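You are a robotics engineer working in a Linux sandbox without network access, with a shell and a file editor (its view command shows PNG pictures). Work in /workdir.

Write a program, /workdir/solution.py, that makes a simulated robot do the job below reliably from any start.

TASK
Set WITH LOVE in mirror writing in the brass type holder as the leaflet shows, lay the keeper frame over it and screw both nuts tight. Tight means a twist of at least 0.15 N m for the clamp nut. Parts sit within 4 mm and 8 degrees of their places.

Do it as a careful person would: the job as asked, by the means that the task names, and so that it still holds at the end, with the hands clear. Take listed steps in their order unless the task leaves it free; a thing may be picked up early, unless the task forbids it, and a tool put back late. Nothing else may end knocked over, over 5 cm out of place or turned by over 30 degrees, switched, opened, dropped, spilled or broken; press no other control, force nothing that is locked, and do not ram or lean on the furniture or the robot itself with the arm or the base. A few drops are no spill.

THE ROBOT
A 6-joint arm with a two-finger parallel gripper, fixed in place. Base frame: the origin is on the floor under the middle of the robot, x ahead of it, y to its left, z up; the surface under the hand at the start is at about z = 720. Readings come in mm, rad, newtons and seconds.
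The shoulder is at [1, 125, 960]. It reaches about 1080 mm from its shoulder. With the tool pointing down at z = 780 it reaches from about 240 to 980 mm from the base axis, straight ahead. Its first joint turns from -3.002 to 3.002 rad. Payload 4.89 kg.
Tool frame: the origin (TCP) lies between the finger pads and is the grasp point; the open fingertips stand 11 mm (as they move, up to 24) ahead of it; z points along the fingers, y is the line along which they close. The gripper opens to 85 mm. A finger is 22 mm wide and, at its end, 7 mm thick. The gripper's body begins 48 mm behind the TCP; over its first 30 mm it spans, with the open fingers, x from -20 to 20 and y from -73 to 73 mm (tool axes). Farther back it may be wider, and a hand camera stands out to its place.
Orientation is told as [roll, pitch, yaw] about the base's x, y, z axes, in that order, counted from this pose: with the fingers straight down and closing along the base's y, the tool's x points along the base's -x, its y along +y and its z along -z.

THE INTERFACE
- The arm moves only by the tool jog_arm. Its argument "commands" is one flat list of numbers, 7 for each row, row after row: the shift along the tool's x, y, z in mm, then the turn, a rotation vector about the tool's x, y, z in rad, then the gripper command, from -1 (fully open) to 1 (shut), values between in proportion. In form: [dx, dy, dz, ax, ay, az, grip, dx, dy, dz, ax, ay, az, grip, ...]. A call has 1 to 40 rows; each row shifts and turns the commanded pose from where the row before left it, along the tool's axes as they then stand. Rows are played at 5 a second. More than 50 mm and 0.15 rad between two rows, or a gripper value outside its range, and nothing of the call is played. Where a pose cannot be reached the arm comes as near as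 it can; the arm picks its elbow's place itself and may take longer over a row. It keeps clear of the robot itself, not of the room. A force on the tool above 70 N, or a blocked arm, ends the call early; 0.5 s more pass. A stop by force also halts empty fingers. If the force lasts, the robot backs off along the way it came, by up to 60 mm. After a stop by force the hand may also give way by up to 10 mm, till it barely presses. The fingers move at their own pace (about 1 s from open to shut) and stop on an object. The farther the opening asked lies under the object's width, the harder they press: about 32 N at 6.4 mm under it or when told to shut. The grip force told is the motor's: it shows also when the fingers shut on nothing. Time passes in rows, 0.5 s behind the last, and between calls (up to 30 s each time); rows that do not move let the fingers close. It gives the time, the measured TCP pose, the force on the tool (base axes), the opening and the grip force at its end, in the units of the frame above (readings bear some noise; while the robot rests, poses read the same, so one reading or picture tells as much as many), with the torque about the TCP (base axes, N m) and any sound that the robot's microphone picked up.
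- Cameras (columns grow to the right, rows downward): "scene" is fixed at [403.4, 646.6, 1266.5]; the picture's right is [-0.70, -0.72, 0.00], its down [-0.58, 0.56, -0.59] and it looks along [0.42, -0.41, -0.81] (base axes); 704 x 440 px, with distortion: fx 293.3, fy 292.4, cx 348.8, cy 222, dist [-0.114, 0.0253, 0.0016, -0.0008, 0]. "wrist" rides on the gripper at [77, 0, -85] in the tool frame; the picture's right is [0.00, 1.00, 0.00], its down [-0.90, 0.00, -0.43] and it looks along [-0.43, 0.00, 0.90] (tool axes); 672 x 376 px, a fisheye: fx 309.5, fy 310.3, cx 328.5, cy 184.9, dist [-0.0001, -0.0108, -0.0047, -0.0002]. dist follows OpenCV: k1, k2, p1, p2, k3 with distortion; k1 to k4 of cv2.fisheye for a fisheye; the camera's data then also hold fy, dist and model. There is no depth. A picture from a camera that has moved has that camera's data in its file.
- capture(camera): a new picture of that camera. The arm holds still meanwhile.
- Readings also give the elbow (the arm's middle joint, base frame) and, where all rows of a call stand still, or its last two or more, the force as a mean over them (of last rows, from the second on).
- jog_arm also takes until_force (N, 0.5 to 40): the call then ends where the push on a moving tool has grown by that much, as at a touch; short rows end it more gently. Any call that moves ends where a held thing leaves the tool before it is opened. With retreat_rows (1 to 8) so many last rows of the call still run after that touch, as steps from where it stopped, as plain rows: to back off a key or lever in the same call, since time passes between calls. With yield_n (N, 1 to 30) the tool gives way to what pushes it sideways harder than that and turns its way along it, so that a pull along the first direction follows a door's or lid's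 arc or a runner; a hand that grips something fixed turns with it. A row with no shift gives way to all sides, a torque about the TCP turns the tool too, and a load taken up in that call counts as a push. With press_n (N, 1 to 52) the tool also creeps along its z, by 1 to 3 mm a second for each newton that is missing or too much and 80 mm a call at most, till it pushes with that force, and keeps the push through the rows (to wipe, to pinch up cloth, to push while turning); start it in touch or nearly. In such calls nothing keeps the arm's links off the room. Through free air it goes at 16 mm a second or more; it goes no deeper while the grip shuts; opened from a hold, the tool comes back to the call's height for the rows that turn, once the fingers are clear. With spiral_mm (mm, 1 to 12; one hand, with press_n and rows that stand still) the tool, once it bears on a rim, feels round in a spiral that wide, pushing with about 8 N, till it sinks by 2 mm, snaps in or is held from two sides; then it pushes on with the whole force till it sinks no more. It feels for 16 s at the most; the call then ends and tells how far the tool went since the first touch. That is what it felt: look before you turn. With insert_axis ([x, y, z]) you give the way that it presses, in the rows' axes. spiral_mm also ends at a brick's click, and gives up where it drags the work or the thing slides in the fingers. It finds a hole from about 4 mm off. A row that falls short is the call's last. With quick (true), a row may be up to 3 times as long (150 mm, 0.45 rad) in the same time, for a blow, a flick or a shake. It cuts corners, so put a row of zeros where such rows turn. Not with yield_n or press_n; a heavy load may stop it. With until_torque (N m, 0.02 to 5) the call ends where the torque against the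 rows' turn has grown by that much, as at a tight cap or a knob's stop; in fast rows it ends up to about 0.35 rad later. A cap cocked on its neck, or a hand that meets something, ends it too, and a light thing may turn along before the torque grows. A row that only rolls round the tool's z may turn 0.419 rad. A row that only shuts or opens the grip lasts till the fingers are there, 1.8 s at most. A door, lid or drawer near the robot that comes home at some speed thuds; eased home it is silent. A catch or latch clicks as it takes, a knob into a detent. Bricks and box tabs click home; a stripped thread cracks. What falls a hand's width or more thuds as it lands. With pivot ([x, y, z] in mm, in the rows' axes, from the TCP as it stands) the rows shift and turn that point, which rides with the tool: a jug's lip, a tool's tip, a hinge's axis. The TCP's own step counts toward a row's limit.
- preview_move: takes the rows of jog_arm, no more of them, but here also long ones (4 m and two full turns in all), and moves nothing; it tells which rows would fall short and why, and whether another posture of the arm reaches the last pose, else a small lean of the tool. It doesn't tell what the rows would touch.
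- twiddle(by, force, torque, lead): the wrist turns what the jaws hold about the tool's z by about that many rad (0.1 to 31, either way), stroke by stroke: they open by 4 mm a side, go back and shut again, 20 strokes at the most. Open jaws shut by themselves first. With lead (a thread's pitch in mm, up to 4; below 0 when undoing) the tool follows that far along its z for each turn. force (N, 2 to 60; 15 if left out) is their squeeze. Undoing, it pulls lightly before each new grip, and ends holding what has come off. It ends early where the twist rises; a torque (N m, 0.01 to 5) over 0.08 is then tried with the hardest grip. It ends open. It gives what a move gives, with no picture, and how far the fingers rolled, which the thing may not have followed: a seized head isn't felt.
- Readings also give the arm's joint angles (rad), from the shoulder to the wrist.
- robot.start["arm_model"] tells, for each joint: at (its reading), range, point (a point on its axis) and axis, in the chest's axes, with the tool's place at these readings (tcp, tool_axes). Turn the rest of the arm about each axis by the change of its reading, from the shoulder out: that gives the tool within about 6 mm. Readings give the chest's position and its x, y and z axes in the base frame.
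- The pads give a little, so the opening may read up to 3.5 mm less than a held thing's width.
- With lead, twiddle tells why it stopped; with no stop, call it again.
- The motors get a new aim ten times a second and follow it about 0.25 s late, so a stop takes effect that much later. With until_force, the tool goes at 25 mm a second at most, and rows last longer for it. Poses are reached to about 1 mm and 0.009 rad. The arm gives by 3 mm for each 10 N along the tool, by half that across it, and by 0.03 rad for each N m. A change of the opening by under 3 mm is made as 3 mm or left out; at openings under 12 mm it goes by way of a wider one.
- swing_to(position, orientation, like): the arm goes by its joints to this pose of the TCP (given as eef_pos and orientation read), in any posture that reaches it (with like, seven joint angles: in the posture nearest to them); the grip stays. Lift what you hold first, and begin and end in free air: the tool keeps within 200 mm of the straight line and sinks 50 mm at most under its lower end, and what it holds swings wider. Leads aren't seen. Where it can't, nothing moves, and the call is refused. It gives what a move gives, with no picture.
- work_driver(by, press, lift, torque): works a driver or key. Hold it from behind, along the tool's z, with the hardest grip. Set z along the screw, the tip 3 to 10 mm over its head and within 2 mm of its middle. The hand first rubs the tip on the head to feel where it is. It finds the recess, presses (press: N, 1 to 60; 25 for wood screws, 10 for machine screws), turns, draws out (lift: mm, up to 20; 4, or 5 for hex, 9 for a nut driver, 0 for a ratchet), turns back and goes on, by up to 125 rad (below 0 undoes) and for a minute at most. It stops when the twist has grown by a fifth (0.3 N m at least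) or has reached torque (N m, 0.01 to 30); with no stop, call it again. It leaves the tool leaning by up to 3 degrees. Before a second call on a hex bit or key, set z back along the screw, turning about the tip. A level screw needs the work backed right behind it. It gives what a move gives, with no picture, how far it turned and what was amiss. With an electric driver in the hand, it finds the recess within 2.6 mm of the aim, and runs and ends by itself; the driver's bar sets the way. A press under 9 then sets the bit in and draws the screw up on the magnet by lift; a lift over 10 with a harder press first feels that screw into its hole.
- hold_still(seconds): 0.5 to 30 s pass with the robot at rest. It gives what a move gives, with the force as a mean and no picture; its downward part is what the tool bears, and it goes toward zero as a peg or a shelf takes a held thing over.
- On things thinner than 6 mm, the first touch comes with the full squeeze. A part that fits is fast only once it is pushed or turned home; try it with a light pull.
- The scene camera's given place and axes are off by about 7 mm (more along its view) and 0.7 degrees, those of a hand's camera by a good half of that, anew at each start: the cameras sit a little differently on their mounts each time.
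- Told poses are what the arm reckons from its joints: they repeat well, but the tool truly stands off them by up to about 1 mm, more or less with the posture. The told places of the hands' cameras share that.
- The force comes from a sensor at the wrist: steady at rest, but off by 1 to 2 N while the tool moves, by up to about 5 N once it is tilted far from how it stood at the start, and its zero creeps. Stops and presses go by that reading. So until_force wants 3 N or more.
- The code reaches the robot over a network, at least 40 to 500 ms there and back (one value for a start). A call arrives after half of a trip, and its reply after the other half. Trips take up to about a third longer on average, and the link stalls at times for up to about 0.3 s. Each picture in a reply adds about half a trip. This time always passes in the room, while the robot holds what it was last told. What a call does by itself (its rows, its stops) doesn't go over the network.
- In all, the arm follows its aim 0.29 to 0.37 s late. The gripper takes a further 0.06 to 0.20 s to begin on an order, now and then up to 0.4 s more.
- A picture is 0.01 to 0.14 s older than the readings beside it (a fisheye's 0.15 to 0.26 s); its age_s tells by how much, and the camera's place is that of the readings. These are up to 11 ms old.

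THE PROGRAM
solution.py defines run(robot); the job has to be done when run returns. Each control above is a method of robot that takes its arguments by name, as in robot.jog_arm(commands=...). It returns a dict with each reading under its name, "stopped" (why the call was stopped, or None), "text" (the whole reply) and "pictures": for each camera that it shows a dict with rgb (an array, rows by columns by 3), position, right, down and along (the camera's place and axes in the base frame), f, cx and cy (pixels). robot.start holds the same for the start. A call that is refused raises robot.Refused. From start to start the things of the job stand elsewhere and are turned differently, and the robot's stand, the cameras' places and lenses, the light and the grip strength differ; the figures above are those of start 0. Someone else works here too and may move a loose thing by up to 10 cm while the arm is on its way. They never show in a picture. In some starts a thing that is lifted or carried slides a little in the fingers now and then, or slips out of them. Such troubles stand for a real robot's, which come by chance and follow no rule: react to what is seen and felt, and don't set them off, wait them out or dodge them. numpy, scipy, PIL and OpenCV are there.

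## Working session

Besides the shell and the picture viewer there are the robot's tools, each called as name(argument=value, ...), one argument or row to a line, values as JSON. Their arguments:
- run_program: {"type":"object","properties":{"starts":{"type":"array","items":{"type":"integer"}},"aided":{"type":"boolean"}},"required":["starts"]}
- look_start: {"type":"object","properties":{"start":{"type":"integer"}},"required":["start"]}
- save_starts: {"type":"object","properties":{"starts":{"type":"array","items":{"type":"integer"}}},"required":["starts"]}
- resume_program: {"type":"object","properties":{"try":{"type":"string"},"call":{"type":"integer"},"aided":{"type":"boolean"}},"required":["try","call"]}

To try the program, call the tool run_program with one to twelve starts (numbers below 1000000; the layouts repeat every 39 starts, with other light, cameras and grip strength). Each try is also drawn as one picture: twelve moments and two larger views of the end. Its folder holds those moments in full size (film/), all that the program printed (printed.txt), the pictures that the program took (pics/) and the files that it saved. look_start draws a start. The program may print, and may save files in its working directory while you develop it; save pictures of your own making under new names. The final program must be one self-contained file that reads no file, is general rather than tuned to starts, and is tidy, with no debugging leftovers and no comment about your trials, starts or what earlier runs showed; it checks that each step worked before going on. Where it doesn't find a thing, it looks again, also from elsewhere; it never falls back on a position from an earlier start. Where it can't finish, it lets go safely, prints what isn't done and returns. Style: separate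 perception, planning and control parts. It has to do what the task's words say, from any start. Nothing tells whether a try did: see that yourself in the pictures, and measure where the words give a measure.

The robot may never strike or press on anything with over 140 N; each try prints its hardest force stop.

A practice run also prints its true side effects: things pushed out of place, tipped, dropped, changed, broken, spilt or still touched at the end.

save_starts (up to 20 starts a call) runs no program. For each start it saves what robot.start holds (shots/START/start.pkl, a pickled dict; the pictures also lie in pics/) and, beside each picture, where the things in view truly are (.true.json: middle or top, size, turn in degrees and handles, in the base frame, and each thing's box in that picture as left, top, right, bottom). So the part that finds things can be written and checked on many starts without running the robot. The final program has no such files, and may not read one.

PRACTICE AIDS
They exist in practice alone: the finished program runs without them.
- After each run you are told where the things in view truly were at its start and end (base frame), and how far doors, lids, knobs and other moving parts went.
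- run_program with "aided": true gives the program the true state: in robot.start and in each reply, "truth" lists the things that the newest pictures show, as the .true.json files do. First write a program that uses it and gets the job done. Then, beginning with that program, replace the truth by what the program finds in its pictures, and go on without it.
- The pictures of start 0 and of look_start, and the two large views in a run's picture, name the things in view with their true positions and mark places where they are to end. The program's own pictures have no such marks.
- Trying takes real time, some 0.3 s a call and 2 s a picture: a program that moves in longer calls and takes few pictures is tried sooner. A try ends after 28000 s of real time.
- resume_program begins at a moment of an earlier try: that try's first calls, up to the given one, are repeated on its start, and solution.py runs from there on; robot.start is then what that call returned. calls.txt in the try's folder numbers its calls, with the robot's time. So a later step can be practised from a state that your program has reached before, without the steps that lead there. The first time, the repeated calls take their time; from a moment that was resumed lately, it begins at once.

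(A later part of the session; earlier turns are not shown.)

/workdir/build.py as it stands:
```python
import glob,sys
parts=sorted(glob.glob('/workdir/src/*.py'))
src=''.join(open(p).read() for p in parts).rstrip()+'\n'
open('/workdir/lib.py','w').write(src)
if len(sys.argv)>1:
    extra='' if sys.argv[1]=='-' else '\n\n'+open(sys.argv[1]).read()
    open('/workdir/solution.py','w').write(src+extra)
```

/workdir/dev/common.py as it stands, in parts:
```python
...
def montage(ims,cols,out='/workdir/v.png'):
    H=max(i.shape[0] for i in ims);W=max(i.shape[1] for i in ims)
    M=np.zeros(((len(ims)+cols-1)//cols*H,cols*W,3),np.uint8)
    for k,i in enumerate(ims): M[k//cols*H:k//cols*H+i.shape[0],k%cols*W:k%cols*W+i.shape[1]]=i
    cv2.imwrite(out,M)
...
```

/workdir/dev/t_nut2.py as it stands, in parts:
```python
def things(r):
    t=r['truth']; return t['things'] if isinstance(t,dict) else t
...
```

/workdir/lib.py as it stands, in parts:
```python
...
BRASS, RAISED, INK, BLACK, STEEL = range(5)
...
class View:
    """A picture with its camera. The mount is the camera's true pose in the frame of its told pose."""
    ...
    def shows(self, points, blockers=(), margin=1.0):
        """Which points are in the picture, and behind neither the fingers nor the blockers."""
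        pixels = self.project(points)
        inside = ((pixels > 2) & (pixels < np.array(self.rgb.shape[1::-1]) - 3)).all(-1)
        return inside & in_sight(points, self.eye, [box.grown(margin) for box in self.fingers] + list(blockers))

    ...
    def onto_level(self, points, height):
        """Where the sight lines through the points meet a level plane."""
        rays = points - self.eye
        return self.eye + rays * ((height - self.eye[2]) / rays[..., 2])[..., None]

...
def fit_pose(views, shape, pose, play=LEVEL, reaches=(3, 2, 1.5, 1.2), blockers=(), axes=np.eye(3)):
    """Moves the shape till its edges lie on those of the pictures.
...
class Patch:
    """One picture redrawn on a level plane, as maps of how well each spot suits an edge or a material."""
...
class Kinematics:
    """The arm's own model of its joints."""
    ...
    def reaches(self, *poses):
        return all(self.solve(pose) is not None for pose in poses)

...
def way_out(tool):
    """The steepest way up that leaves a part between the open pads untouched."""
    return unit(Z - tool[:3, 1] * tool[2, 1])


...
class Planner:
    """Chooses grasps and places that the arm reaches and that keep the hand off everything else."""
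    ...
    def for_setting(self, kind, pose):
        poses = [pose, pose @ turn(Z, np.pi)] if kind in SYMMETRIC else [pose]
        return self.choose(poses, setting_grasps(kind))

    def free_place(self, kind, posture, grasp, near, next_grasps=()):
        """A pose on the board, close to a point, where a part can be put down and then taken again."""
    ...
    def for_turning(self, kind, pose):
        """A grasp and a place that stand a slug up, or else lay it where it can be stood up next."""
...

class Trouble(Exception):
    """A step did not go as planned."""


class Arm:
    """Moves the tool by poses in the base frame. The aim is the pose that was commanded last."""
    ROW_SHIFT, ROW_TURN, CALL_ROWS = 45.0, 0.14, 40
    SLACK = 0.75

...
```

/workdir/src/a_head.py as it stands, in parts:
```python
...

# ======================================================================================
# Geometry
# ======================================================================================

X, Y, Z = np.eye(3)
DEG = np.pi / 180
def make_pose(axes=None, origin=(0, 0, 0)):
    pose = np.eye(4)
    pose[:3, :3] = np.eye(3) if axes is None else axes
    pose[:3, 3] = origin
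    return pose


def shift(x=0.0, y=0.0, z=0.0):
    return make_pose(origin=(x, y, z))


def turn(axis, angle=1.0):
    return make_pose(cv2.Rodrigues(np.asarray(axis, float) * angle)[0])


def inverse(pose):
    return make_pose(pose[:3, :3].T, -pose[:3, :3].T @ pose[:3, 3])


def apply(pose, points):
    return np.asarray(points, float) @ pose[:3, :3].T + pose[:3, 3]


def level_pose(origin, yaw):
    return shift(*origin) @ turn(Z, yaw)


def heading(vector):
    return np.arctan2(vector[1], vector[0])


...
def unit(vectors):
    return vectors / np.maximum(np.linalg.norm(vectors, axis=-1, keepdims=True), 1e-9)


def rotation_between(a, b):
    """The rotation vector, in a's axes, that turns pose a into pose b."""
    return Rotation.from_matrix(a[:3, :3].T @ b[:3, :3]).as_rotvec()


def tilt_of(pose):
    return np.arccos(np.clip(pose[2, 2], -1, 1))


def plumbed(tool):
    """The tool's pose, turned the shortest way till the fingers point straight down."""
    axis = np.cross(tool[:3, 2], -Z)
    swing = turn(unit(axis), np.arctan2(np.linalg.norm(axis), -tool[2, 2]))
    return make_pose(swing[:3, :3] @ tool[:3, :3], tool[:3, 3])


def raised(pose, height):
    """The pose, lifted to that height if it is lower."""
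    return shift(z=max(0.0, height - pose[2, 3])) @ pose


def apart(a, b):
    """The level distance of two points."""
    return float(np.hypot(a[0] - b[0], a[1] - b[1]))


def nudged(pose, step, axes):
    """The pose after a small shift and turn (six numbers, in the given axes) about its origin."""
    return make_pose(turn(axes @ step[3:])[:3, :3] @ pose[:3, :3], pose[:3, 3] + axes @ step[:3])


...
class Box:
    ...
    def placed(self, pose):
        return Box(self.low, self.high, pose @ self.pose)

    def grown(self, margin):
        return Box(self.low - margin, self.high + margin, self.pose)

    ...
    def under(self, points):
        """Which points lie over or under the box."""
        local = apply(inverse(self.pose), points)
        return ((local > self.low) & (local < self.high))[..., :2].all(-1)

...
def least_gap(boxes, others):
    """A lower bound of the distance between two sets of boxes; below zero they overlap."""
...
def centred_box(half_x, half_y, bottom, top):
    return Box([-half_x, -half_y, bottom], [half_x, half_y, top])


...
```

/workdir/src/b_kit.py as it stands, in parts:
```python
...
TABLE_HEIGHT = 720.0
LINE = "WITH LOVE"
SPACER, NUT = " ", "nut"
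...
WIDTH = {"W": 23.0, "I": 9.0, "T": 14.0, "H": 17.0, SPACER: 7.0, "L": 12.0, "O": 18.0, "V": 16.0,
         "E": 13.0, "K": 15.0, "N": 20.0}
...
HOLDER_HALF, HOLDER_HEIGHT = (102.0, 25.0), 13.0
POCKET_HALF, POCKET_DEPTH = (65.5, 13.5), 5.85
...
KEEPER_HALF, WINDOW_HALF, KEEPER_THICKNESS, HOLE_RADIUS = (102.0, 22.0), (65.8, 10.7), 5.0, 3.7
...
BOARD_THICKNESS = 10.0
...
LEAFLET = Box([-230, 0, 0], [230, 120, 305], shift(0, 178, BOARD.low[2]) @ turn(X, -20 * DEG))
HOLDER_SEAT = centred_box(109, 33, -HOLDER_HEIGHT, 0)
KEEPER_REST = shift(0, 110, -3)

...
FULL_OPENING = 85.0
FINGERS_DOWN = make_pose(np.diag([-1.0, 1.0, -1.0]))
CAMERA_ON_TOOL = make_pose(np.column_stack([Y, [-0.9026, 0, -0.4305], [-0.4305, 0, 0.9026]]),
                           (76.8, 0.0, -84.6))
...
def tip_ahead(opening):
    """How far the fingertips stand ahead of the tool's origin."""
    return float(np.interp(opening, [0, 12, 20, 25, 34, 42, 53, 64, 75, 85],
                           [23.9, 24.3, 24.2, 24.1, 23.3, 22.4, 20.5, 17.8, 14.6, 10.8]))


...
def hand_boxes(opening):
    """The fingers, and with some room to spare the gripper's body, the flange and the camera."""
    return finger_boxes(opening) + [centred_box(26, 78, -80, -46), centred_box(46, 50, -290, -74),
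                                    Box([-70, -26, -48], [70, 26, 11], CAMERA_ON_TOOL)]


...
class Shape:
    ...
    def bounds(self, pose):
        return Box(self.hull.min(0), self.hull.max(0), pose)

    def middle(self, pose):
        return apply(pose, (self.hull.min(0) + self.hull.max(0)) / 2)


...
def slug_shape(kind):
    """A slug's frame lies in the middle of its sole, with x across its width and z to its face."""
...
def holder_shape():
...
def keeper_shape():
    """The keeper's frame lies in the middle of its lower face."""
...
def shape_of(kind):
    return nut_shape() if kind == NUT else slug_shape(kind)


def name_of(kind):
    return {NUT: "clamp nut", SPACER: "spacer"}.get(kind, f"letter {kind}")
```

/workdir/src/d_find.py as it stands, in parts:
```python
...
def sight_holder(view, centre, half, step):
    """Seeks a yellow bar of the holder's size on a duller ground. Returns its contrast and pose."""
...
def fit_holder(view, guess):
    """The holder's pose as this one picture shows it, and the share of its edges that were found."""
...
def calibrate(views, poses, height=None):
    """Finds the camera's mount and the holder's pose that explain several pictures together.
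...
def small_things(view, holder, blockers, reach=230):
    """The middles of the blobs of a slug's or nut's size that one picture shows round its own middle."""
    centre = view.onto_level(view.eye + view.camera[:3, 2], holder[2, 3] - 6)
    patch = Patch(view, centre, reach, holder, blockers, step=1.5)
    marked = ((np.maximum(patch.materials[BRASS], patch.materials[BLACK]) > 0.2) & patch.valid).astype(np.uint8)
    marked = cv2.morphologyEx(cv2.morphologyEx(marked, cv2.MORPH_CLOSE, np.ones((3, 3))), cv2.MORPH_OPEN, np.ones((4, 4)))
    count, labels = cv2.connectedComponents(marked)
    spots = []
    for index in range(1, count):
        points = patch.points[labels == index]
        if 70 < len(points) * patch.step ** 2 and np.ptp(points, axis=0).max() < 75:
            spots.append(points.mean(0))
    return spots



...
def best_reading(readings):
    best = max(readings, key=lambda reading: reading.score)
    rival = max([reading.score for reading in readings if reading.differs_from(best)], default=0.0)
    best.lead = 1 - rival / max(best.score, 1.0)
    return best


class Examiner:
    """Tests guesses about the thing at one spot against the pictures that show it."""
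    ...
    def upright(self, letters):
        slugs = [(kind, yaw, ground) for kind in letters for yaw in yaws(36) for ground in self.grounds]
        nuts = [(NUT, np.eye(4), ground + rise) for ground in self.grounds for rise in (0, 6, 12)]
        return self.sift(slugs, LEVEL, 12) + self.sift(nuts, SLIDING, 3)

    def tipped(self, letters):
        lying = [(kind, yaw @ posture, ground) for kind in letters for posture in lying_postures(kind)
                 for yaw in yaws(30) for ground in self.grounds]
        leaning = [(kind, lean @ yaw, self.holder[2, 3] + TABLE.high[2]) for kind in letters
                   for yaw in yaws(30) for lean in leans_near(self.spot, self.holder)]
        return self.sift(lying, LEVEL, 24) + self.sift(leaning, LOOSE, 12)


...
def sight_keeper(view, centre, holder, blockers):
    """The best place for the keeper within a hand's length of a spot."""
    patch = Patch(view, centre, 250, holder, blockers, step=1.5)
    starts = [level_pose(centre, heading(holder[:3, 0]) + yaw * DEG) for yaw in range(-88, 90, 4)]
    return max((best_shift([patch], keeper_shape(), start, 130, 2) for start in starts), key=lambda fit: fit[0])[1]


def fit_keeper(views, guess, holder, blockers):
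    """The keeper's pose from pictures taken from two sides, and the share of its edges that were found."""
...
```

```bash
cd /workdir && python3 - <<'E'
s=open('src/a_head.py').read()
s=s.replace('''

# ======================================================================================
# Geometry''','''

class Trouble(Exception):
    """A step did not go as planned."""


# ======================================================================================
# Geometry''')
open('src/a_head.py','w').write(s)
s=open('src/d_find.py').read()
s=s.replace("np.ptp(points, axis=0).max() < 75","np.ptp(points, axis=0).max() < 58")
open('src/d_find.py','w').write(s)
E
cat > src/dz_bench.py <<'E'


# ======================================================================================
# Perception: looking round the bench and keeping track of what is on it
# ======================================================================================

@dataclass(eq=False)
class Thing:
    """Something small on the bench. One that was examined and has no reading was a false alarm."""
    spot: np.ndarray
    reading: Reading = None
    examined: bool = False

    @property
    def sure(self):
        return self.reading is not None and self.reading.sure


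class Bench:
    """Takes the hand's camera where it is needed, and knows what it showed."""
    CLOSE, WIDE, HIGH = 165.0, 250.0, 420.0

    def __init__(self, arm):
        self.arm, self.mount = arm, np.eye(4)
        self.holder = self.keeper = None
        self.things, self.last_seen = [], {}
        self.line = []          # the slugs that are set, as kind and pose in the holder's frame

    def picture(self):
        return View(self.arm.picture(), self.mount, self.arm.opening)

    def viewpoint(self, target, yaw, distance):
        """The upright tool's pose for a look at a target, drawn in toward the robot if need be."""
        tool = level_pose(target, yaw) @ FINGERS_DOWN
        tool = tool @ shift(*-distance * CAMERA_ON_TOOL[:3, 2] - CAMERA_ON_TOOL[:3, 3])
        for inward in (0, 30, 60, 100, 150):
            pose = shift(*-inward * unit(tool[:3, 3] * (X + Y))) @ tool
            if self.arm.kinematics.reaches(pose) and (self.holder is None or least_gap(
                    [box.placed(pose) for box in hand_boxes(FULL_OPENING)], [LEAFLET.placed(self.holder)]) > 15):
                return pose
        return None

    def look(self, target, bearing, distance):
        """A picture of a target. At a bearing of 0 degrees the camera faces the leaflet."""
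        for aside in (0, 20, -20, 45, -45):
            pose = self.viewpoint(target, heading(self.holder[:3, 1]) + (bearing + aside) * DEG, distance)
            if pose is not None:
                self.arm.travel(pose)
                return self.picture()
        raise Trouble("the camera cannot be brought there")

    def point(self, x, y, z=-6.0):
        return apply(self.holder, [x, y, z])

    # ---- the holder

    def find_holder(self, start):
        """Finds the holder roughly: where the first pictures suggest it, or else by sweeping the table."""
        level = TABLE_HEIGHT + BOARD_THICKNESS + HOLDER_HEIGHT
        views = [View(picture, opening=FULL_OPENING if name == "wrist" else None)
                 for name, picture in start["pictures"].items()]
        sightings = sorted((sight_holder(view, (400, 300, level), 700, 6) for view in views), key=lambda s: -s[0])
        sweep = [apply(turn(Z, angle * DEG), (reach, 0, level)) for reach in (720, 480) for angle in (30, 65, 0, -35, -70)]
        self.arm.clear_height = level + 300
        for spot in [pose[:3, 3] for _, pose in sightings if pose is not None] + sweep:
            pose = self.viewpoint(spot, heading(spot), self.HIGH)
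            if pose is None:
                continue
            self.arm.travel(pose)
            view = self.picture()
            contrast, guess = sight_holder(view, spot, 330, 3)
            if contrast > 0.05:
                holder, support = fit_holder(view, guess)
                if support > 0.5:
                    self.holder = level_pose([*view.onto_level(holder[:3, 3], level)[:2], level], heading(holder[:3, 0]))
                    return
        raise Trouble("the type holder is not to be seen")

    def gauge_holder(self):
        """Measures the holder, and with it the camera's mount. Returns the pictures that were used."""
        views = [self.look(self.point(x, 0, 0), bearing, 190)
                 for x, bearing in ((0, 0), (55, -90), (-55, -90), (55, 90), (-55, 90), (60, 0), (-60, 0))]
        fits = [(view, *fit_holder(view, self.holder)) for view in views]
        fits = [fit for fit in fits if fit[2] > 0.5]
        if len(fits) < 4:
            raise Trouble("the type holder cannot be measured")
        views = [fit[0] for fit in fits]
        self.mount, self.holder, _ = calibrate(views, [fit[1] for fit in fits])
        return views

    def pin_height(self, views, height):
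        self.mount, self.holder, _ = calibrate(views, [self.holder] * len(views), height)

    def line_boxes(self, leave_out=None):
        return [box for kind, pose in self.line if kind != leave_out
                for box in slug_shape(kind).boxes(self.holder @ pose)]

    def refit_holder(self, view):
        pose, support = fit_pose([view], holder_shape(), self.holder, (2, 2, 0.01, 0.001, 0.001, 0.02),
                                 blockers=[box.grown(1) for box in self.line_boxes()])
        if support > 0.5:
            self.holder = level_pose(pose[:3, 3], heading(pose[:3, 0]))

    # ---- the keeper

    def find_keeper(self):
        """Finds the keeper where it was last seen, or else anywhere on and round the board."""
        blockers = [HOLDER_SEAT.placed(self.holder)]
        guess = self.holder @ KEEPER_REST if self.keeper is None else self.keeper
        for x, y in ((0, 110), (110, 90), (-110, 90), (0, -80), (200, -60), (-200, -60), (0, 110)):
            views = [self.look(guess[:3, 3], bearing, 200) for bearing in (-35, 35)]
            pose, support = fit_keeper(views, guess, self.holder, blockers)
            if support > 0.55:
                self.keeper = pose
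                return pose
            centre = self.point(x, y, 0)
            guess = sight_keeper(self.look(centre, 0, 320), centre, self.holder, blockers)
        raise Trouble("the keeper frame is not to be seen")

    # ---- slugs and nuts

    def blockers(self):
        keeper = [] if self.keeper is None else [keeper_shape().bounds(self.keeper)]
        return [holder_shape().solids[i].placed(self.holder) for i in range(4)] + self.line_boxes() + keeper

    def obstacles(self, leave_out=None):
        boxes = [HOLDER_SEAT.placed(self.holder)] + holder_shape().boxes(self.holder)[4:] + self.line_boxes()
        if self.keeper is not None:
            boxes.append(centred_box(*KEEPER_HALF, -20, KEEPER_THICKNESS).placed(self.keeper))
        for thing in self.things:
            if thing is not leave_out and thing.reading:
                boxes.append(shape_of(thing.reading.kind).bounds(thing.reading.pose))
            elif thing is not leave_out and not thing.examined:
                boxes.append(centred_box(15, 15, -17, 14).placed(shift(*thing.spot)))
        return boxes

    def blobs(self, view):
        hidden = [HOLDER_SEAT.placed(self.holder).grown(2)] + [box.grown(4) for box in self.blockers()[4:]]
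        return [spot for spot in small_things(view, self.holder, hidden) if WORK_AREA.placed(self.holder).under(spot)]

    def notice(self, views):
        """Takes note of the blobs in some pictures that belong to nothing known."""
        for spot in (spot for view in views for spot in self.blobs(view)):
            if all(apart(spot, thing.spot) > (24 if thing.reading else 14) for thing in self.things):
                self.things.append(Thing(spot))

    def loose_letters(self):
        return [kind for kind in WIDTH if kind not in dict(self.line)]

    def record(self, thing, reading):
        """Gives a thing its reading, and forgets what that shows to be doubles or outdated."""
        thing.reading = reading if reading.quality > 0.17 else None
        if thing.reading:
            thing.spot = np.append(reading.middle[:2], thing.spot[2])
        if thing.sure or thing.reading and thing.examined:
            self.things = [other for other in self.things if other is thing or apart(other.spot, thing.spot) > 18]
            self.last_seen[reading.kind] = thing.spot

    def survey(self, targets, bearing=0):
        """Looks over part of the bench afresh and reads what it can of the things there."""
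        views = [self.look(target, bearing, self.WIDE) for target in targets]
        self.things = [thing for thing in self.things if thing.reading or not thing.examined]
        self.notice(views)
        for thing in list(self.things):
            margin = thing.spot + 20 * np.array([X, -X, Y, -Y])
            showing = sorted((view for view in views if view.shows(margin, self.blockers()).all()),
                             key=lambda view: np.linalg.norm(view.eye - thing.spot))[:2]
            if showing and thing in self.things and not thing.reading:
                examiner = Examiner(showing, thing.spot, self.holder, self.blockers())
                self.record(thing, best_reading(examiner.upright(self.loose_letters())))

    def examine(self, thing):
        """Takes a close look at a thing, and if it is no plain upright part, a second from all round."""
        letters = self.loose_letters()
        views = [self.look(thing.spot, bearing, self.CLOSE) for bearing in (-45, 45)]
        reading = best_reading(Examiner(views, thing.spot, self.holder, self.blockers()).upright(letters))
        if not reading.sure:
            views += [self.look(thing.spot, bearing, self.CLOSE) for bearing in (130, -130)]
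            near = [spot for view in views for spot in self.blobs(view) if apart(spot, thing.spot) < 20]
            thing.spot = np.median(near, axis=0) if near else thing.spot
            elsewhere = [other.reading.kind for other in self.things if other.sure and other is not thing]
            examiner = Examiner(views, thing.spot, self.holder, self.blockers())
            reading = best_reading(examiner.upright(letters)
                                   + examiner.tipped([kind for kind in letters if kind not in elsewhere]))
        thing.examined = True
        self.record(thing, reading)
        self.notice(views[:2])

    def clear_up_doubts(self):
        for _ in range(24):
            doubtful = [thing for thing in self.things if not thing.examined and not thing.sure]
            if doubtful:
                self.examine(min(doubtful, key=lambda thing: apart(thing.spot, self.arm.pose[:3, 3])))

    def may_be(self, thing, kind):
        """Of a slug that lies, the letter is hidden and only the width tells what it may be."""
        reading = thing.reading
        return reading is not None and (reading.kind == kind or NUT not in (kind, reading.kind)
                                        and not reading.face_up and abs(WIDTH[reading.kind] - WIDTH[kind]) <= 2)

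    def find(self, kind, near):
        """Finds a loose part and measures it afresh. The search widens till it is found."""
        last = self.last_seen.get(kind, self.point(0, -60))
        round_last = [last + offset for offset in 70 * np.array([self.holder[:3, 0], -self.holder[:3, 0]])]
        searches = [([], 0), (round_last, 0), (self.row(-90), 0), (self.row(-210) + self.row(50), 0),
                    (self.row(-150) + self.row(20), 60), (self.row(-150) + self.row(20), -60)]
        for targets, bearing in searches:
            if targets:
                self.survey(targets, bearing)
            self.clear_up_doubts()
            candidates = [thing for thing in self.things if self.may_be(thing, kind)]
            for thing in sorted(candidates, key=lambda t: (t.reading.kind != kind, apart(t.spot, near))):
                self.examine(thing)
                if self.may_be(thing, kind):
                    return thing
        raise Trouble(f"the {name_of(kind)} is not to be seen")

    def row(self, y):
        return [self.point(x, y) for x in (-280, -140, 0, 140, 280)]
E
cat > src/f_control.py <<'E'


# ======================================================================================
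# Control: the arm, its grip and its sense of touch
# ======================================================================================

class Arm:
    """Moves the tool by poses in the base frame. The aim is the pose that was commanded last."""
    ROW_SHIFT, ROW_TURN, CALL_ROWS = 45.0, 0.14, 40
    SLACK = np.array([0.65] * 3 + [0.0055] * 3)

    def __init__(self, robot):
        self.robot, self.grip, self.rest_moment = robot, -1.0, np.zeros(3)
        self.kinematics = Kinematics(robot.start)
        self._read(robot.start)
        self.aim = self.pose
        self.clear_height = self.pose[2, 3]

    def _read(self, reply):
        self.pose = make_pose(Rotation.from_euler("xyz", reply["orientation"]).as_matrix(),
                              reply["eef_pos"]) @ FINGERS_DOWN
        self.moment = np.array(reply["moment"], float) - self.rest_moment
        self.opening, self.squeeze = reply["grip_width"], reply["gripper_force"]

    def _rows(self, way, pace):
        rows, here = [], self.aim
        for goal in way:
            travel, twist = goal[:3, 3] - here[:3, 3], rotation_between(here, goal)
            count = int(np.ceil(max(np.linalg.norm(travel) / pace, np.linalg.norm(twist) / self.ROW_TURN) - 1e-6))
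            for _ in range(count):
                rows.append([*(travel @ here[:3, :3] / count), *(twist / count), self.grip])
                here = shift(*travel / count) @ here @ turn(twist / count)
        return rows

    def _still(self, count):
        return [[0, 0, 0, 0, 0, 0, self.grip]] * count

    def _play(self, rows, **options):
        """Plays rows. Returns why they were stopped, or None."""
        for first in range(0, len(rows), self.CALL_ROWS):
            batch = rows[first:first + self.CALL_ROWS]
            try:
                reply = self.robot.jog_arm(commands=[float(v) for row in batch for v in row], **options)
            except self.robot.Refused as refusal:
                raise Trouble(f"a move was refused ({refusal})")
            self._read(reply)
            if reply["stopped"]:
                self.aim = self.pose
                return reply["stopped"]
            for row in batch:
                self.aim = self.aim @ shift(*row[:3]) @ turn(row[3:6])
        return None

    def picture(self):
        return self.robot.capture(camera="wrist")["pictures"]["wrist"]

    def move(self, *way, pace=ROW_SHIFT):
        """Goes through free air, by way of the given poses."""
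        route = [step for start, goal in zip([self.aim, *way], way) for step in self.kinematics.route(start, goal)]
        stopped = self._play(self._rows(route, pace) + self._still(1))
        if stopped or np.linalg.norm(self.pose[:3, 3] - way[-1][:3, 3]) > 6:
            self.aim = self.pose
            raise Trouble(f"a move was cut short ({stopped or 'out of reach'})")

    def travel(self, goal):
        """Goes up to the clear height, across with the fingers straight down, and down to the goal."""
        first, last = raised(self.aim, self.clear_height), raised(goal, self.clear_height)
        self.move(first, plumbed(first), plumbed(last), last, goal)

    def settle(self, goal, axes):
        """Moves to a pose and corrects what the reading still shows amiss along and about the axes."""
        self.move(goal, pace=12)
        for _ in range(3):
            miss = np.concatenate([(self.pose[:3, 3] - goal[:3, 3]) @ axes,
                                   goal[:3, :3] @ rotation_between(goal, self.pose) @ axes])
            if (np.abs(miss) <= self.SLACK).all():
                return
            self.aim = nudged(goal, miss * (np.abs(miss) > self.SLACK), axes)
            self.move(goal)

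    def feel(self, goal, force, pace=2.0):
        """Goes toward a pose till it meets something. Returns whether it did."""
        start, way = self.aim, unit(goal[:3, 3] - self.aim[:3, 3])
        met = bool(self._play(self._rows([goal], pace), until_force=force))
        if met:
            self.aim = shift(*way * (way @ (self.pose[:3, 3] - start[:3, 3]))) @ start
        return met

    def open_to(self, opening):
        self.grip = float(np.clip(1 - 2 * opening / FULL_OPENING, -1, 1))
        self._play(self._still(1))

    def holds(self, span):
        return self.grip > 0.9 and span - 3.5 < self.opening < span + 1.8

    def tare(self):
        self._play(self._still(3))
        self.rest_moment, self.moment = self.rest_moment + self.moment, np.zeros(3)

    def twist(self):
        """The torque with which the resting tool bears against a clockwise turn."""
        readings = []
        for _ in range(4):
            self._play(self._still(1))
            readings.append(self.moment[2])
        return float(np.mean(readings))

    def roll(self, angle, until_torque=None):
        """Turns the tool about its own axis. Returns whether the torque stopped it."""
        count = int(np.ceil(abs(angle) / (0.2 if until_torque else 0.4)))
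        options = {"until_torque": until_torque} if until_torque else {}
        return bool(self._play([[0, 0, 0, 0, 0, angle / count, self.grip]] * count, **options))
E
cat > src/g_job.py <<'E'


# ======================================================================================
# The job
# ======================================================================================

@dataclass
class Load:
    """The part in the hand; held is its pose in the tool's frame."""
    kind: str
    grasp: Grasp
    held: np.ndarray


class Job:
    TRIES = 8
    LEAD_IN = 24.0

    def __init__(self, robot):
        self.robot, self.arm = robot, Arm(robot)
        self.bench, self.load = Bench(self.arm), None

    def steps(self):
        return ([("measure the holder", self.measure_holder), ("look over the bench", self.take_stock)]
                + [(f"set the {name_of(kind)}", lambda kind=kind: self.set_slug(kind)) for kind in LINE]
                + [("lay the keeper frame on", self.lay_keeper)]
                + [(f"screw the {name} nut tight", lambda side=side: self.screw_nut(side))
                   for name, side in (("first", 1), ("second", -1))])

    def run(self):
        steps = self.steps()
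        while steps and self.attempt(*steps[0]):
            steps.pop(0)
        self.withdraw()
        print("Not done: " + "; ".join(name for name, _ in steps) if steps else "Done.")

    def attempt(self, name, step):
        for _ in range(self.TRIES):
            try:
                step()
                return True
            except Trouble as trouble:
                print(f"Could not yet {name}: {trouble}.")
                self.let_go()
        return False

    def planner(self, leave_out=None):
        return Planner(self.arm.kinematics, self.bench.holder, self.bench.obstacles(leave_out))

    def settle(self, tool):
        self.arm.settle(tool, self.bench.holder[:3, :3])

    # ---- getting to know the bench

    def measure_holder(self):
        arm, bench = self.arm, self.bench
        bench.find_holder(self.robot.start)
        arm.clear_height = bench.holder[2, 3] + 68
        views = bench.gauge_holder()
        probe = bench.holder @ turn(Z, np.pi / 2) @ FINGERS_DOWN @ shift(z=-tip_ahead(0))
        arm.open_to(0)
        arm.travel(shift(z=15) @ probe)
        felt = arm.feel(shift(z=-POCKET_DEPTH - 8) @ probe, 4, pace=1)
        height = arm.pose[2, 3] - tip_ahead(0) + POCKET_DEPTH
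        arm.move(raised(arm.aim, arm.clear_height))
        arm.open_to(FULL_OPENING)
        if not felt or abs(height - bench.holder[2, 3]) > 4.5:
            raise Trouble("the floor of the holder's pocket is not where it seems")
        bench.pin_height(views, height)

    def take_stock(self):
        self.bench.find_keeper()
        self.bench.survey(self.bench.row(-90) + [self.bench.point(x, 50) for x in (190, -190)])

    # ---- taking and letting go

    def take(self, kind, pose, grasp):
        arm, tool = self.arm, pose @ grasp.tool
        out = way_out(tool)
        arm.open_to(grasp.opening)
        arm.travel(shift(*self.LEAD_IN * out) @ tool)
        self.settle(arm.aim)
        if arm.feel(tool, 5, pace=3):
            if np.linalg.norm(arm.aim[:3, 3] - tool[:3, 3]) > 2.5:
                arm.move(shift(*self.LEAD_IN * out) @ tool, pace=10)
                raise Trouble("the fingers met something on their way down")
            arm.move(shift(*0.8 * out) @ arm.aim)
        self.load = Load(kind, grasp, inverse(grasp.tool) @ shift(*(pose[:3, 3] - (arm.pose @ inverse(grasp.tool))[:3, 3]) @ pose[:3, :3]))
        self.load.held[1, 3] = inverse(grasp.tool)[1, 3]
        arm.open_to(0)
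        if not arm.holds(grasp.span):
            self.release()
            raise Trouble(f"the fingers did not close on the {name_of(kind)}")
        arm.move(shift(z=self.LEAD_IN) @ arm.aim, pace=8)
        self.check_load()

    def check_load(self):
        if not self.arm.holds(self.load.grasp.span):
            raise Trouble(f"the {name_of(self.load.kind)} left the fingers")

    def measure_load(self):
        """Looks how the part sits in the hand, since it may have slid."""
        self.check_load()
        held, support = fit_held(self.bench.picture(), shape_of(self.load.kind), self.load.held)
        if support > 0.4:
            self.load.held = held

    def release(self, opening=None):
        arm, load = self.arm, self.load
        arm.open_to(opening or load.grasp.opening)
        self.load = None
        arm.move(shift(*self.LEAD_IN * way_out(arm.aim)) @ arm.aim, pace=8)

    def put_down(self, place):
        arm, kind, tool = self.arm, self.load.kind, place @ inverse(self.load.held)
        arm.travel(shift(z=14) @ tool)
        self.check_load()
        arm.feel(shift(z=-4) @ tool, 4, pace=1.5)
        self.release()
        spot = np.append(shape_of(kind).middle(place)[:2], self.bench.point(0, 0)[2])
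        self.bench.things.append(Thing(spot))
        self.bench.last_seen[kind] = spot

    def let_go(self):
        """After a mishap: puts down what is in the hand and brings the open hand up clear."""
        arm, load = self.arm, self.load
        try:
            if load and arm.holds(load.grasp.span):
                arm.move(raised(arm.aim, arm.clear_height), pace=10)
                self.put_down(self.planner().free_place(load.kind, np.eye(4), load.grasp, arm.pose[:3, 3]))
            elif load:
                self.bench.last_seen[load.kind] = np.append(arm.pose[:2, 3], self.bench.point(0, 0)[2])
            self.load = None
            arm.move(raised(arm.aim, arm.clear_height), pace=10)
            arm.open_to(FULL_OPENING)
        except Trouble as trouble:
            print(f"While making safe: {trouble}.")

    def withdraw(self):
        self.let_go()
        self.arm.move(raised(self.arm.aim, self.arm.clear_height + 120))

    # ---- the slugs

    def set_slug(self, kind):
        for _ in range(5):
            self.arm.open_to(FULL_OPENING)
            thing = self.bench.find(kind, self.arm.pose[:3, 3])
            reading, planner = thing.reading, self.planner(thing)
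            chosen = reading.face_up and planner.for_setting(kind, reading.pose)
            if chosen:
                self.take(kind, *chosen)
                self.bench.things.remove(thing)
                return self.insert_slug(kind)
            plan = planner.for_turning(reading.kind, reading.pose)
            if plan is None:
                raise Trouble("there is no room to take it")
            self.take(reading.kind, reading.pose, plan[0])
            self.bench.things.remove(thing)
            self.put_down(plan[1])
        raise Trouble("it does not come to stand upright")

    def insert_slug(self, kind):
        """Lowers the slug into the pocket beside the line's end, and slides it up to that."""
        arm, bench = self.arm, self.bench
        end = POCKET_HALF[0] - sum(WIDTH[other] for other, _ in bench.line)
        home = end - WIDTH[kind] / 2
        gap = min(2.5, (end + POCKET_HALF[0] - WIDTH[kind]) / 2)

        def tool(x, y, z):
            return bench.holder @ shift(home - gap + x, y, z) @ inverse(self.load.held)

        arm.travel(tool(0, 0, 34))
        self.measure_load()
        for x, y in ((0, 0), (0, 1.2), (0, -1.2), (-1.2, 0), (1.2, 0), (0, 2.4), (0, -2.4)):
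            self.settle(tool(x, y, 20))
            arm.feel(tool(x, y, -POCKET_DEPTH - 5), 7)
            self.check_load()
            if arm.pose[2, 3] < tool(x, y, -POCKET_DEPTH / 2)[2, 3]:
                break
            arm.move(shift(z=20) @ arm.aim, pace=10)
        else:
            raise Trouble("it does not go into the pocket")
        arm.move(shift(z=1.2) @ arm.aim)
        arm.feel(shift(*(gap + 4) * bench.holder[:3, 0]) @ arm.aim, 4, pace=1)
        self.release(27)
        bench.line.append((kind, shift(home, 0, -POCKET_DEPTH)))
        arm.travel(raised(arm.aim, arm.clear_height))
        arm.open_to(FULL_OPENING)
        view = bench.look(bench.point(home, 0, 5), 0, bench.CLOSE)
        bench.refit_holder(view)
        self.check_line(view)

    def check_line(self, view):
        pass

    def lay_keeper(self):
        pass

    def screw_nut(self, side):
        pass


def run(robot):
    Job(robot).run()
E
python3 - <<'E'
s=open('/workdir/src/b_kit.py').read()
s=s.replace("KEEPER_REST =","WORK_AREA = Box([-440, -300, -50], [440, 160, 50])\nKEEPER_REST =")
open('/workdir/src/b_kit.py','w').write(s)
E
cat > dev/t_log.py <<'E'
# ---- dev logging
import time as _time, pickle as _pickle, traceback as _tb
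np.set_printoptions(precision=1,suppress=True,linewidth=200)
_S={'n':0,'t':0,'truth':{},'log':[]}
def _loc(p):
    h=_S['job'].bench.holder
    return apply(inverse(h),p) if h is not None else p
def _wrap(cls,name,after=None,before=None):
    f=getattr(cls,name)
    def g(self,*a,**k):
        if before: before(self,*a,**k)
        r=f(self,*a,**k)
        if after: after(self,r,*a,**k)
        return r
    setattr(cls,name,g)
def _rd(r):
    return 'none' if r is None else '%r at %s yaw %.0f T%.0f q%.2f s%.2f l%.2f'%(r.kind,_loc(r.middle),heading((inverse(_S['job'].bench.holder)@r.pose)[:3,0])/DEG,tilt_of(r.pose)/DEG,r.quality,r.support,r.lead)
def _p(*a): print('[%d %.0fs]'%(_S['n'],_S['t']),*a)
_wrap(Bench,'examine',lambda s,r,t:_p('  examine',_loc(t.spot)[:2],_rd(t.reading)))
_wrap(Bench,'survey',lambda s,r,*a,**k:_p('  survey',' | '.join('%s(%.0f,%.0f)%s'%(t.reading.kind if t.reading else '?',*_loc(t.spot)[:2],'' if not t.reading else '%.2f'%t.reading.quality) for t in s.things)))
_wrap(Bench,'find_holder',lambda s,r,*a:_p('holder rough',s.holder[:3,3],'%.1f'%(heading(s.holder[:3,0])/DEG)))
_wrap(Bench,'pin_height',lambda s,r,*a:_p('holder',s.holder[:3,3],'%.2f'%(heading(s.holder[:3,0])/DEG),'mount',s.mount[:3,3],1000*rotation_between(np.eye(4),s.mount)),lambda s,v,h:_p('seen z %.1f felt %.1f'%(s.holder[2,3],h)))
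_wrap(Bench,'find_keeper',lambda s,r:_p('keeper',_loc(r[:3,3]),'%.1f'%(heading((inverse(s.holder)@r)[:3,0])/DEG)))
_wrap(Arm,'feel',lambda s,r,g,*a,**k:_p('    feel',r,_loc(s.pose[:3,3]),'left %.1f'%np.linalg.norm(s.pose[:3,3]-g[:3,3]),'w %.1f'%s.opening))
_wrap(Job,'take',lambda s,r,*a:_p('  took w %.1f F %.0f'%(s.arm.opening,s.arm.squeeze)),lambda s,k,p,g:_p('  take',repr(k),'lean %.0f'%(180-tilt_of(p@g.tool)/DEG),'open',g.opening,'span',g.span))
_wrap(Job,'put_down',None,lambda s,p:_p('  put',_loc(p[:3,3]),'T%.0f'%(tilt_of(p)/DEG)))
_fh=fit_held
def fit_held(view,shape,exp):
    r=_fh(view,shape,exp); _p('    held d',r[0][:3,3]-exp[:3,3],'rot',rotation_between(exp,r[0])/DEG,'sup %.2f'%r[1]); _note('held',view,exp=exp,fit=r[0],kind=_S['job'].load.kind); return r
def _note(tag,view,**k):
    b=_S['job'].bench
    _S['log'].append(dict(tag=tag,n=_S['n'],pic=dict(view.lens,rgb=view.rgb.astype(np.uint8)),mount=b.mount,holder=b.holder,opening=_S['job'].arm.opening,line=list(b.line),truth=dict(_S['truth']),**k))
_wrap(Job,'check_line',None,lambda s,v:_note('line',v))
class _R:
    def __init__(s,r): s.r=r; s.start=r.start; s.Refused=r.Refused
    def __getattr__(s,n):
        f=getattr(s.r,n)
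        def g(**k):
            o=f(**k); _S['n']+=1; _S['t']=o.get('t',_S['t'])
            if o.get('stopped') and 'until_force' not in k and 'until_torque' not in k: _p('STOP',o['stopped'])
            for line in o['text'].splitlines():
                if 'sound' in line.lower(): _p('SOUND',line)
            t=o.get('truth')
            if t:
                for x in (t['things'] if isinstance(t,dict) else t): _S['truth'][x['name']]=x
            return o
        return g
def run(robot):
    t0=_time.process_time()
    _S['job']=job=Job(_R(robot))
    try: job.run()
    except Exception: print(_tb.format_exc())
    _p('cpu %.0f'%(_time.process_time()-t0))
    _pickle.dump(_S['log'],open('log.pkl','wb'))
E
python3 build.py dev/t_log.py && python3 -c "import solution"
```

```text
(no output)
```

run_program(
  starts=[1],
)

```text
start 1: the program ran to its end; ended at 1751 s after 606 calls; force stops 0; side effects: none; picture: runs/017_start1/film.png
truly, at the start (base frame, mm): letter w slug middle [486.0, 336.0, 741.0], turned -54.0 degrees; letter i slug middle [691.0, 249.0, 741.0], turned 177.0 degrees; letter t slug middle [476.0, 382.0, 741.0], turned 102.0 degrees; letter h slug middle [583.0, 302.0, 741.0], turned 79.0 degrees; spacer slug middle [655.0, 130.0, 738.0], turned -91.0 degrees; letter l slug middle [325.0, 456.0, 741.0], turned -162.0 degrees; letter o slug middle [389.0, 564.0, 741.0], turned -98.0 degrees; letter v slug middle [634.0, 167.0, 741.0], turned 149.0 degrees; letter e slug middle [458.0, 292.0, 731.0], turned 129.0 degrees; keeper frame middle [640.0, 499.0, 742.0], turned -45.0 degrees; clamp nut middle [477.0, 605.0, 749.0], turned -45.0 degrees; clamp nut middle [746.0, 336.0, 749.0], turned -45.0 degrees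; letter k slug middle [367.0, 509.0, 741.0], turned -45.0 degrees; letter n slug middle [449.0, 520.0, 741.0], turned -45.0 degrees; type holder middle [562.0, 421.0, 745.0], turned -45.0 degrees; type kit board middle [569.0, 428.0, 733.0], turned -45.0 degrees
truly, at the end (base frame, mm): letter w slug middle [486.0, 336.0, 741.0], turned -54.0 degrees; letter i slug middle [691.0, 249.0, 741.0], turned 177.0 degrees; letter t slug middle [476.0, 382.0, 741.0], turned 102.0 degrees; letter h slug middle [583.0, 302.0, 741.0], turned 79.0 degrees; spacer slug middle [655.0, 130.0, 738.0], turned -91.0 degrees; letter l slug middle [325.0, 456.0, 741.0], turned -162.0 degrees; letter o slug middle [389.0, 564.0, 741.0], turned -98.0 degrees; letter v slug middle [634.0, 167.0, 741.0], turned 149.0 degrees; letter e slug middle [458.0, 292.0, 731.0], turned 129.0 degrees; keeper frame middle [640.0, 499.0, 742.0], turned -45.0 degrees; clamp nut middle [477.0, 605.0, 749.0], turned -45.0 degrees; clamp nut middle [746.0, 336.0, 749.0], turned -45.0 degrees; type holder middle [562.0, 421.0, 745.0], turned -45.0 degrees; type kit board middle [569.0, 428.0, 733.0], turned -45.0 degrees
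] none
[244 670s]   examine [306.3  11.5] none
[252 695s]   examine [267.9  57.2] none
Could not yet set the letter W: a move was cut short (out of reach).
[266 730s]   examine [305.3  86.4] none
[274 756s]   examine [306.3  73. ] none
[282 780s]   examine [262.1 117.3] none
[290 804s]   examine [225.8  42.6] none
[298 828s]   examine [143.6  57.6] none
[306 851s]   examine [132.7  28.1] none
[314 875s]   examine [109.4  46.8] none
Could not yet set the letter W: a move was cut short (out of reach).
[328 909s]   examine [134.5  83.1] none
[336 932s]   examine [117.6 152.2] none
[344 956s]   examine [ 91.6 158. ] none
[352 980s]   examine [ 69.9 158.8] none
[360 1005s]   examine [-11.8 155.2] none
[368 1029s]   examine [ 30.6 -53.4] none
[376 1052s]   examine [ 50.1 -70.8] none
[384 1075s]   examine [ 67.5 -54.5] none
[392 1100s]   examine [  42.8 -114.7] none
[400 1124s]   examine [  17.5 -164. ] 'E' at [  17.5 -164.   -12. ] yaw 174 T0 q0.55 s0.78 l0.29
[408 1149s]   examine [  18.1 -158. ] 'E' at [  18.1 -158.   -11.8] yaw 175 T0 q0.24 s0.45 l0.13
[416 1174s]   examine [  56.3 -155.7] none
[424 1203s]   examine [  63.2 -141.9] none
[432 1230s]   examine [  81.2 -138.4] none
Could not yet set the letter W: a move was cut short (out of reach).
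[444 1261s]   examine [  86.4 -154.2] none
[452 1289s]   examine [ 108.2 -154.7] none
[460 1316s]   examine [ 130.5 -154.7] none
[468 1343s]   examine [ 150.1 -153.6] none
[476 1370s]   examine [ 154.8 -136.8] none
[484 1394s]   examine [ 137.8 -135.6] none
Could not yet set the letter W: a move was cut short (out of reach).
[502 1443s]   examine [  96.6 -133.9] none
[510 1467s]   examine [139.6 -90.3] none
[518 1492s]   examine [164.1 -96.5] none
[526 1516s]   examine [ 170.5 -109.6] none
[534 1540s]   examine [ 181.  -123.2] none
[542 1565s]   examine [ 188.4 -106.7] none
[550 1590s]   examine [ 222.9 -103.5] none
Could not yet set the letter W: a move was cut short (out of reach).
[562 1619s]   examine [241.8 -89.6] none
[570 1644s]   examine [245.7 -73.1] none
[578 1668s]   examine [263.9 -70.6] none
[586 1693s]   examine [287.6 -30.4] none
[594 1718s]   examine [299.3 -16.8] none
Could not yet set the letter W: a move was cut short (out of reach).
Not done: set the letter W; set the letter I; set the letter T; set the letter H; set the spacer; set the letter L; set the letter O; set the letter V; set the letter E; lay the keeper frame on; screw the first nut tight; screw the second nut tight
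[606 1751s] cpu 308
```

```bash
cd /workdir && head -40 runs/017_start1/printed.txt | cut -c1-900; ls runs/017_start1/pics | head -40 | tr '\n' ' '; ls runs/017_start1/pics | wc -l
```

```text
[2 4s] holder rough [559.9 420.3 743. ] -44.8
[19 37s]     feel True [ 0.2 -0.3 17. ] left 7.0 w 0.0
[21 40s] seen z 745.1 felt 744.1
[21 40s] holder [562.1 421.  744. ] -45.00 mount [-0.4  2.4  8.4] [ 0.6 -1.2  3. ]
[25 45s] keeper [ -0.4 110.   -3.6] -0.1
[39 61s]   survey L(-192,-143)0.52 | K(-200,-75)0.54 | O(-223,-21)0.57 | T(-33,-88)0.48 | W(6,-114)0.54 | nut(-190,70)0.58 | N(-150,-10)0.59 | E(18,-164)0.50 | H(99,-68)0.54 | V(230,-129)0.56 |  (271,-140)0.48 | I(213,-29)0.44 | nut(190,71)0.60 | ?(287,-79) | ?(40,-38)
[48 97s]   examine [ 39.7 -22.4] ' ' at [ 39.7 -22.4  -5.2] yaw 96 T0 q0.25 s0.22 l2.05
[56 120s]   examine [  72.1 -119.4] none
[64 144s]   examine [ 185.2 -139. ] none
[72 168s]   examine [214.3 -88.2] none
[80 192s]   examine [265.6 -53.9] none
[88 214s]   examine [286.9 -78.7] none
Could not yet set the letter W: a move was cut short (out of reach).
[106 262s]   examine [226.5  10. ] none
[114 286s]   examine [245.9  22.4] none
[122 309s]   examine [247.3  60. ] none
[130 333s]   examine [288.9  62.2] none
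[138 359s]   examine [288.4  31.6] none
[146 384s]   examine [231.5 -47.8] none
[154 408s]   examine [216.2 -65.2] none
[162 431s]   examine [200.5 -80.5] none
[170 455s]   examine [ 204.3 -136.8] none
Could not yet set the letter W: a move was cut short (out of reach).
[188 504s]   examine [ 164.8 -154. ] none
[196 528s]   examine [ 226.2 -154.8] none
[204 552s]   examine [ 251.  -115.8] none
[212 575s]   examine [ 264.4 -101.3] none
[220 598s]   examine [ 280.3 -103. ] none
[228 622s]   examine [288.8 -50.6] none
[236 646s]   examine [283.5   8.1] none
[244 670s]   examine [306.3  11.5] none
[252 695s]   examine [267.9  57.2] none
Could not yet set the letter W: a move was cut short (out of reach).
[266 730s]   examine [305.3  86.4] none
[274 756s]   examine [306.3  73. ] none
[282 780s]   examine [262.1 117.3] none
[290 804s]   examine [225.8  42.6] none
[298 828s]   examine [143.6  57.6] none
[306 851s]   examine [132.7  28.1] none
[314 875s]   examine [109.4  46.8] none
000_scene.json 000_scene.png 000_wrist.json 000_wrist.png 002_wrist.json 002_wrist.png 005_wrist.json 005_wrist.png 007_wrist.json 007_wrist.png 010_wrist.json 010_wrist.png 013_wrist.json 013_wrist.png 015_wrist.json 015_wrist.png 018_wrist.json 018_wrist.png 020_wrist.json 020_wrist.png 030_wrist.json 030_wrist.png 032_wrist.json 032_wrist.png 035_wrist.json 035_wrist.png 037_wrist.json 037_wrist.png 039_wrist.json 039_wrist.png 042_wrist.json 042_wrist.png 044_wrist.json 044_wrist.png 046_wrist.json 046_wrist.png 049_wrist.json 049_wrist.png 053_wrist.json 053_wrist.png 570
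```

```bash
cd /workdir && cat runs/017_start1/pics/042_wrist.json; echo; cat >> dev/common.py <<'E'
def pic(run,n):
    f=glob.glob(f'/workdir/runs/{run}/pics/{n:03d}_wrist.png')[0]
    j=json.load(open(f[:-3]+'json')); j={k:(np.array(v) if isinstance(v,list) else v) for k,v in j.items()}
    j['rgb']=cv2.imread(f)[...,::-1]; return j
def pics(run): return sorted(int(f.split('/')[-1].split('_')[0]) for f in glob.glob(f'/workdir/runs/{run}/pics/*_wrist.png'))
def mount_of(t,r): return make_pose(turn(np.array(r)/1000)[:3,:3],t)
E
cat > dev/c_blob.py <<'E'
from common import *
H=level_pose([562.1,421,744],-45*DEG); m=mount_of([-0.4,2.4,8.4],[.6,-1.2,3])
ims=[]
for n in (42,44,53,55):
    v=View(pic('017_start1',n),m,85)
    centre = v.onto_level(v.eye + v.camera[:3, 2], 738)
    P=Patch(v,centre,230,H,[HOLDER_SEAT.placed(H).grown(2)],step=1.5)
    im=np.clip(P.rgb[...,::-1],0,255).astype(np.uint8).copy(); im[~P.valid]//=3
    a=im.copy(); a[(P.materials[BRASS]>.2)&P.valid]=(0,0,255); a[(P.materials[BLACK]>.2)&P.valid]=(255,0,0)
    ims+=[v.rgb[...,::-1].astype(np.uint8),np.hstack([im,a])]
montage(ims,2)
E
python3 dev/c_blob.py; sed -n 86,100p runs/017_start1/calls.txt
```

```text
{"position": [521.1, 181.7, 963.5], "right": [-0.7086, 0.7056, 0.002], "down": [0.637, 0.6385, 0.4318], "along": [0.3034, 0.3072, -0.902], "f": 309.5, "cx": 328.5, "cy": 184.9, "fy": 310.3, "dist": [-0.0001, -0.0108, -0.0047, -0.0002], "model": "fisheye", "age_s": 0.183}
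86 210.7 s capture
87 214.1 s jog_arm
88 214.2 s capture
89 220.0 s jog_arm
90 220.2 s capture
91 224.0 s jog_arm
92 224.1 s capture
93 228.6 s jog_arm
94 228.7 s capture
95 237.3 s jog_arm
96 238.5 s jog_arm
97 239.4 s jog_arm
98 240.4 s jog_arm
99 243.9 s jog_arm
100 244.1 s captureTraceback (most recent call last):
  File "/workdir/dev/c_blob.py", line 5, in <module>
    v=View(pic('017_start1',n),m,85)
           ~~~^^^^^^^^^^^^^^^^
  File "/workdir/dev/common.py", line 31, in pic
    f=glob.glob(f'/workdir/runs/{run}/pics/{n:03d}_wrist.png')[0]
      ~~~~~~~~~~~~~~~~~~~~~~~~~~~~~~~~~~~~~~~~~~~~~~~~~~~~~~~~^^^
IndexError: list index out of range
```

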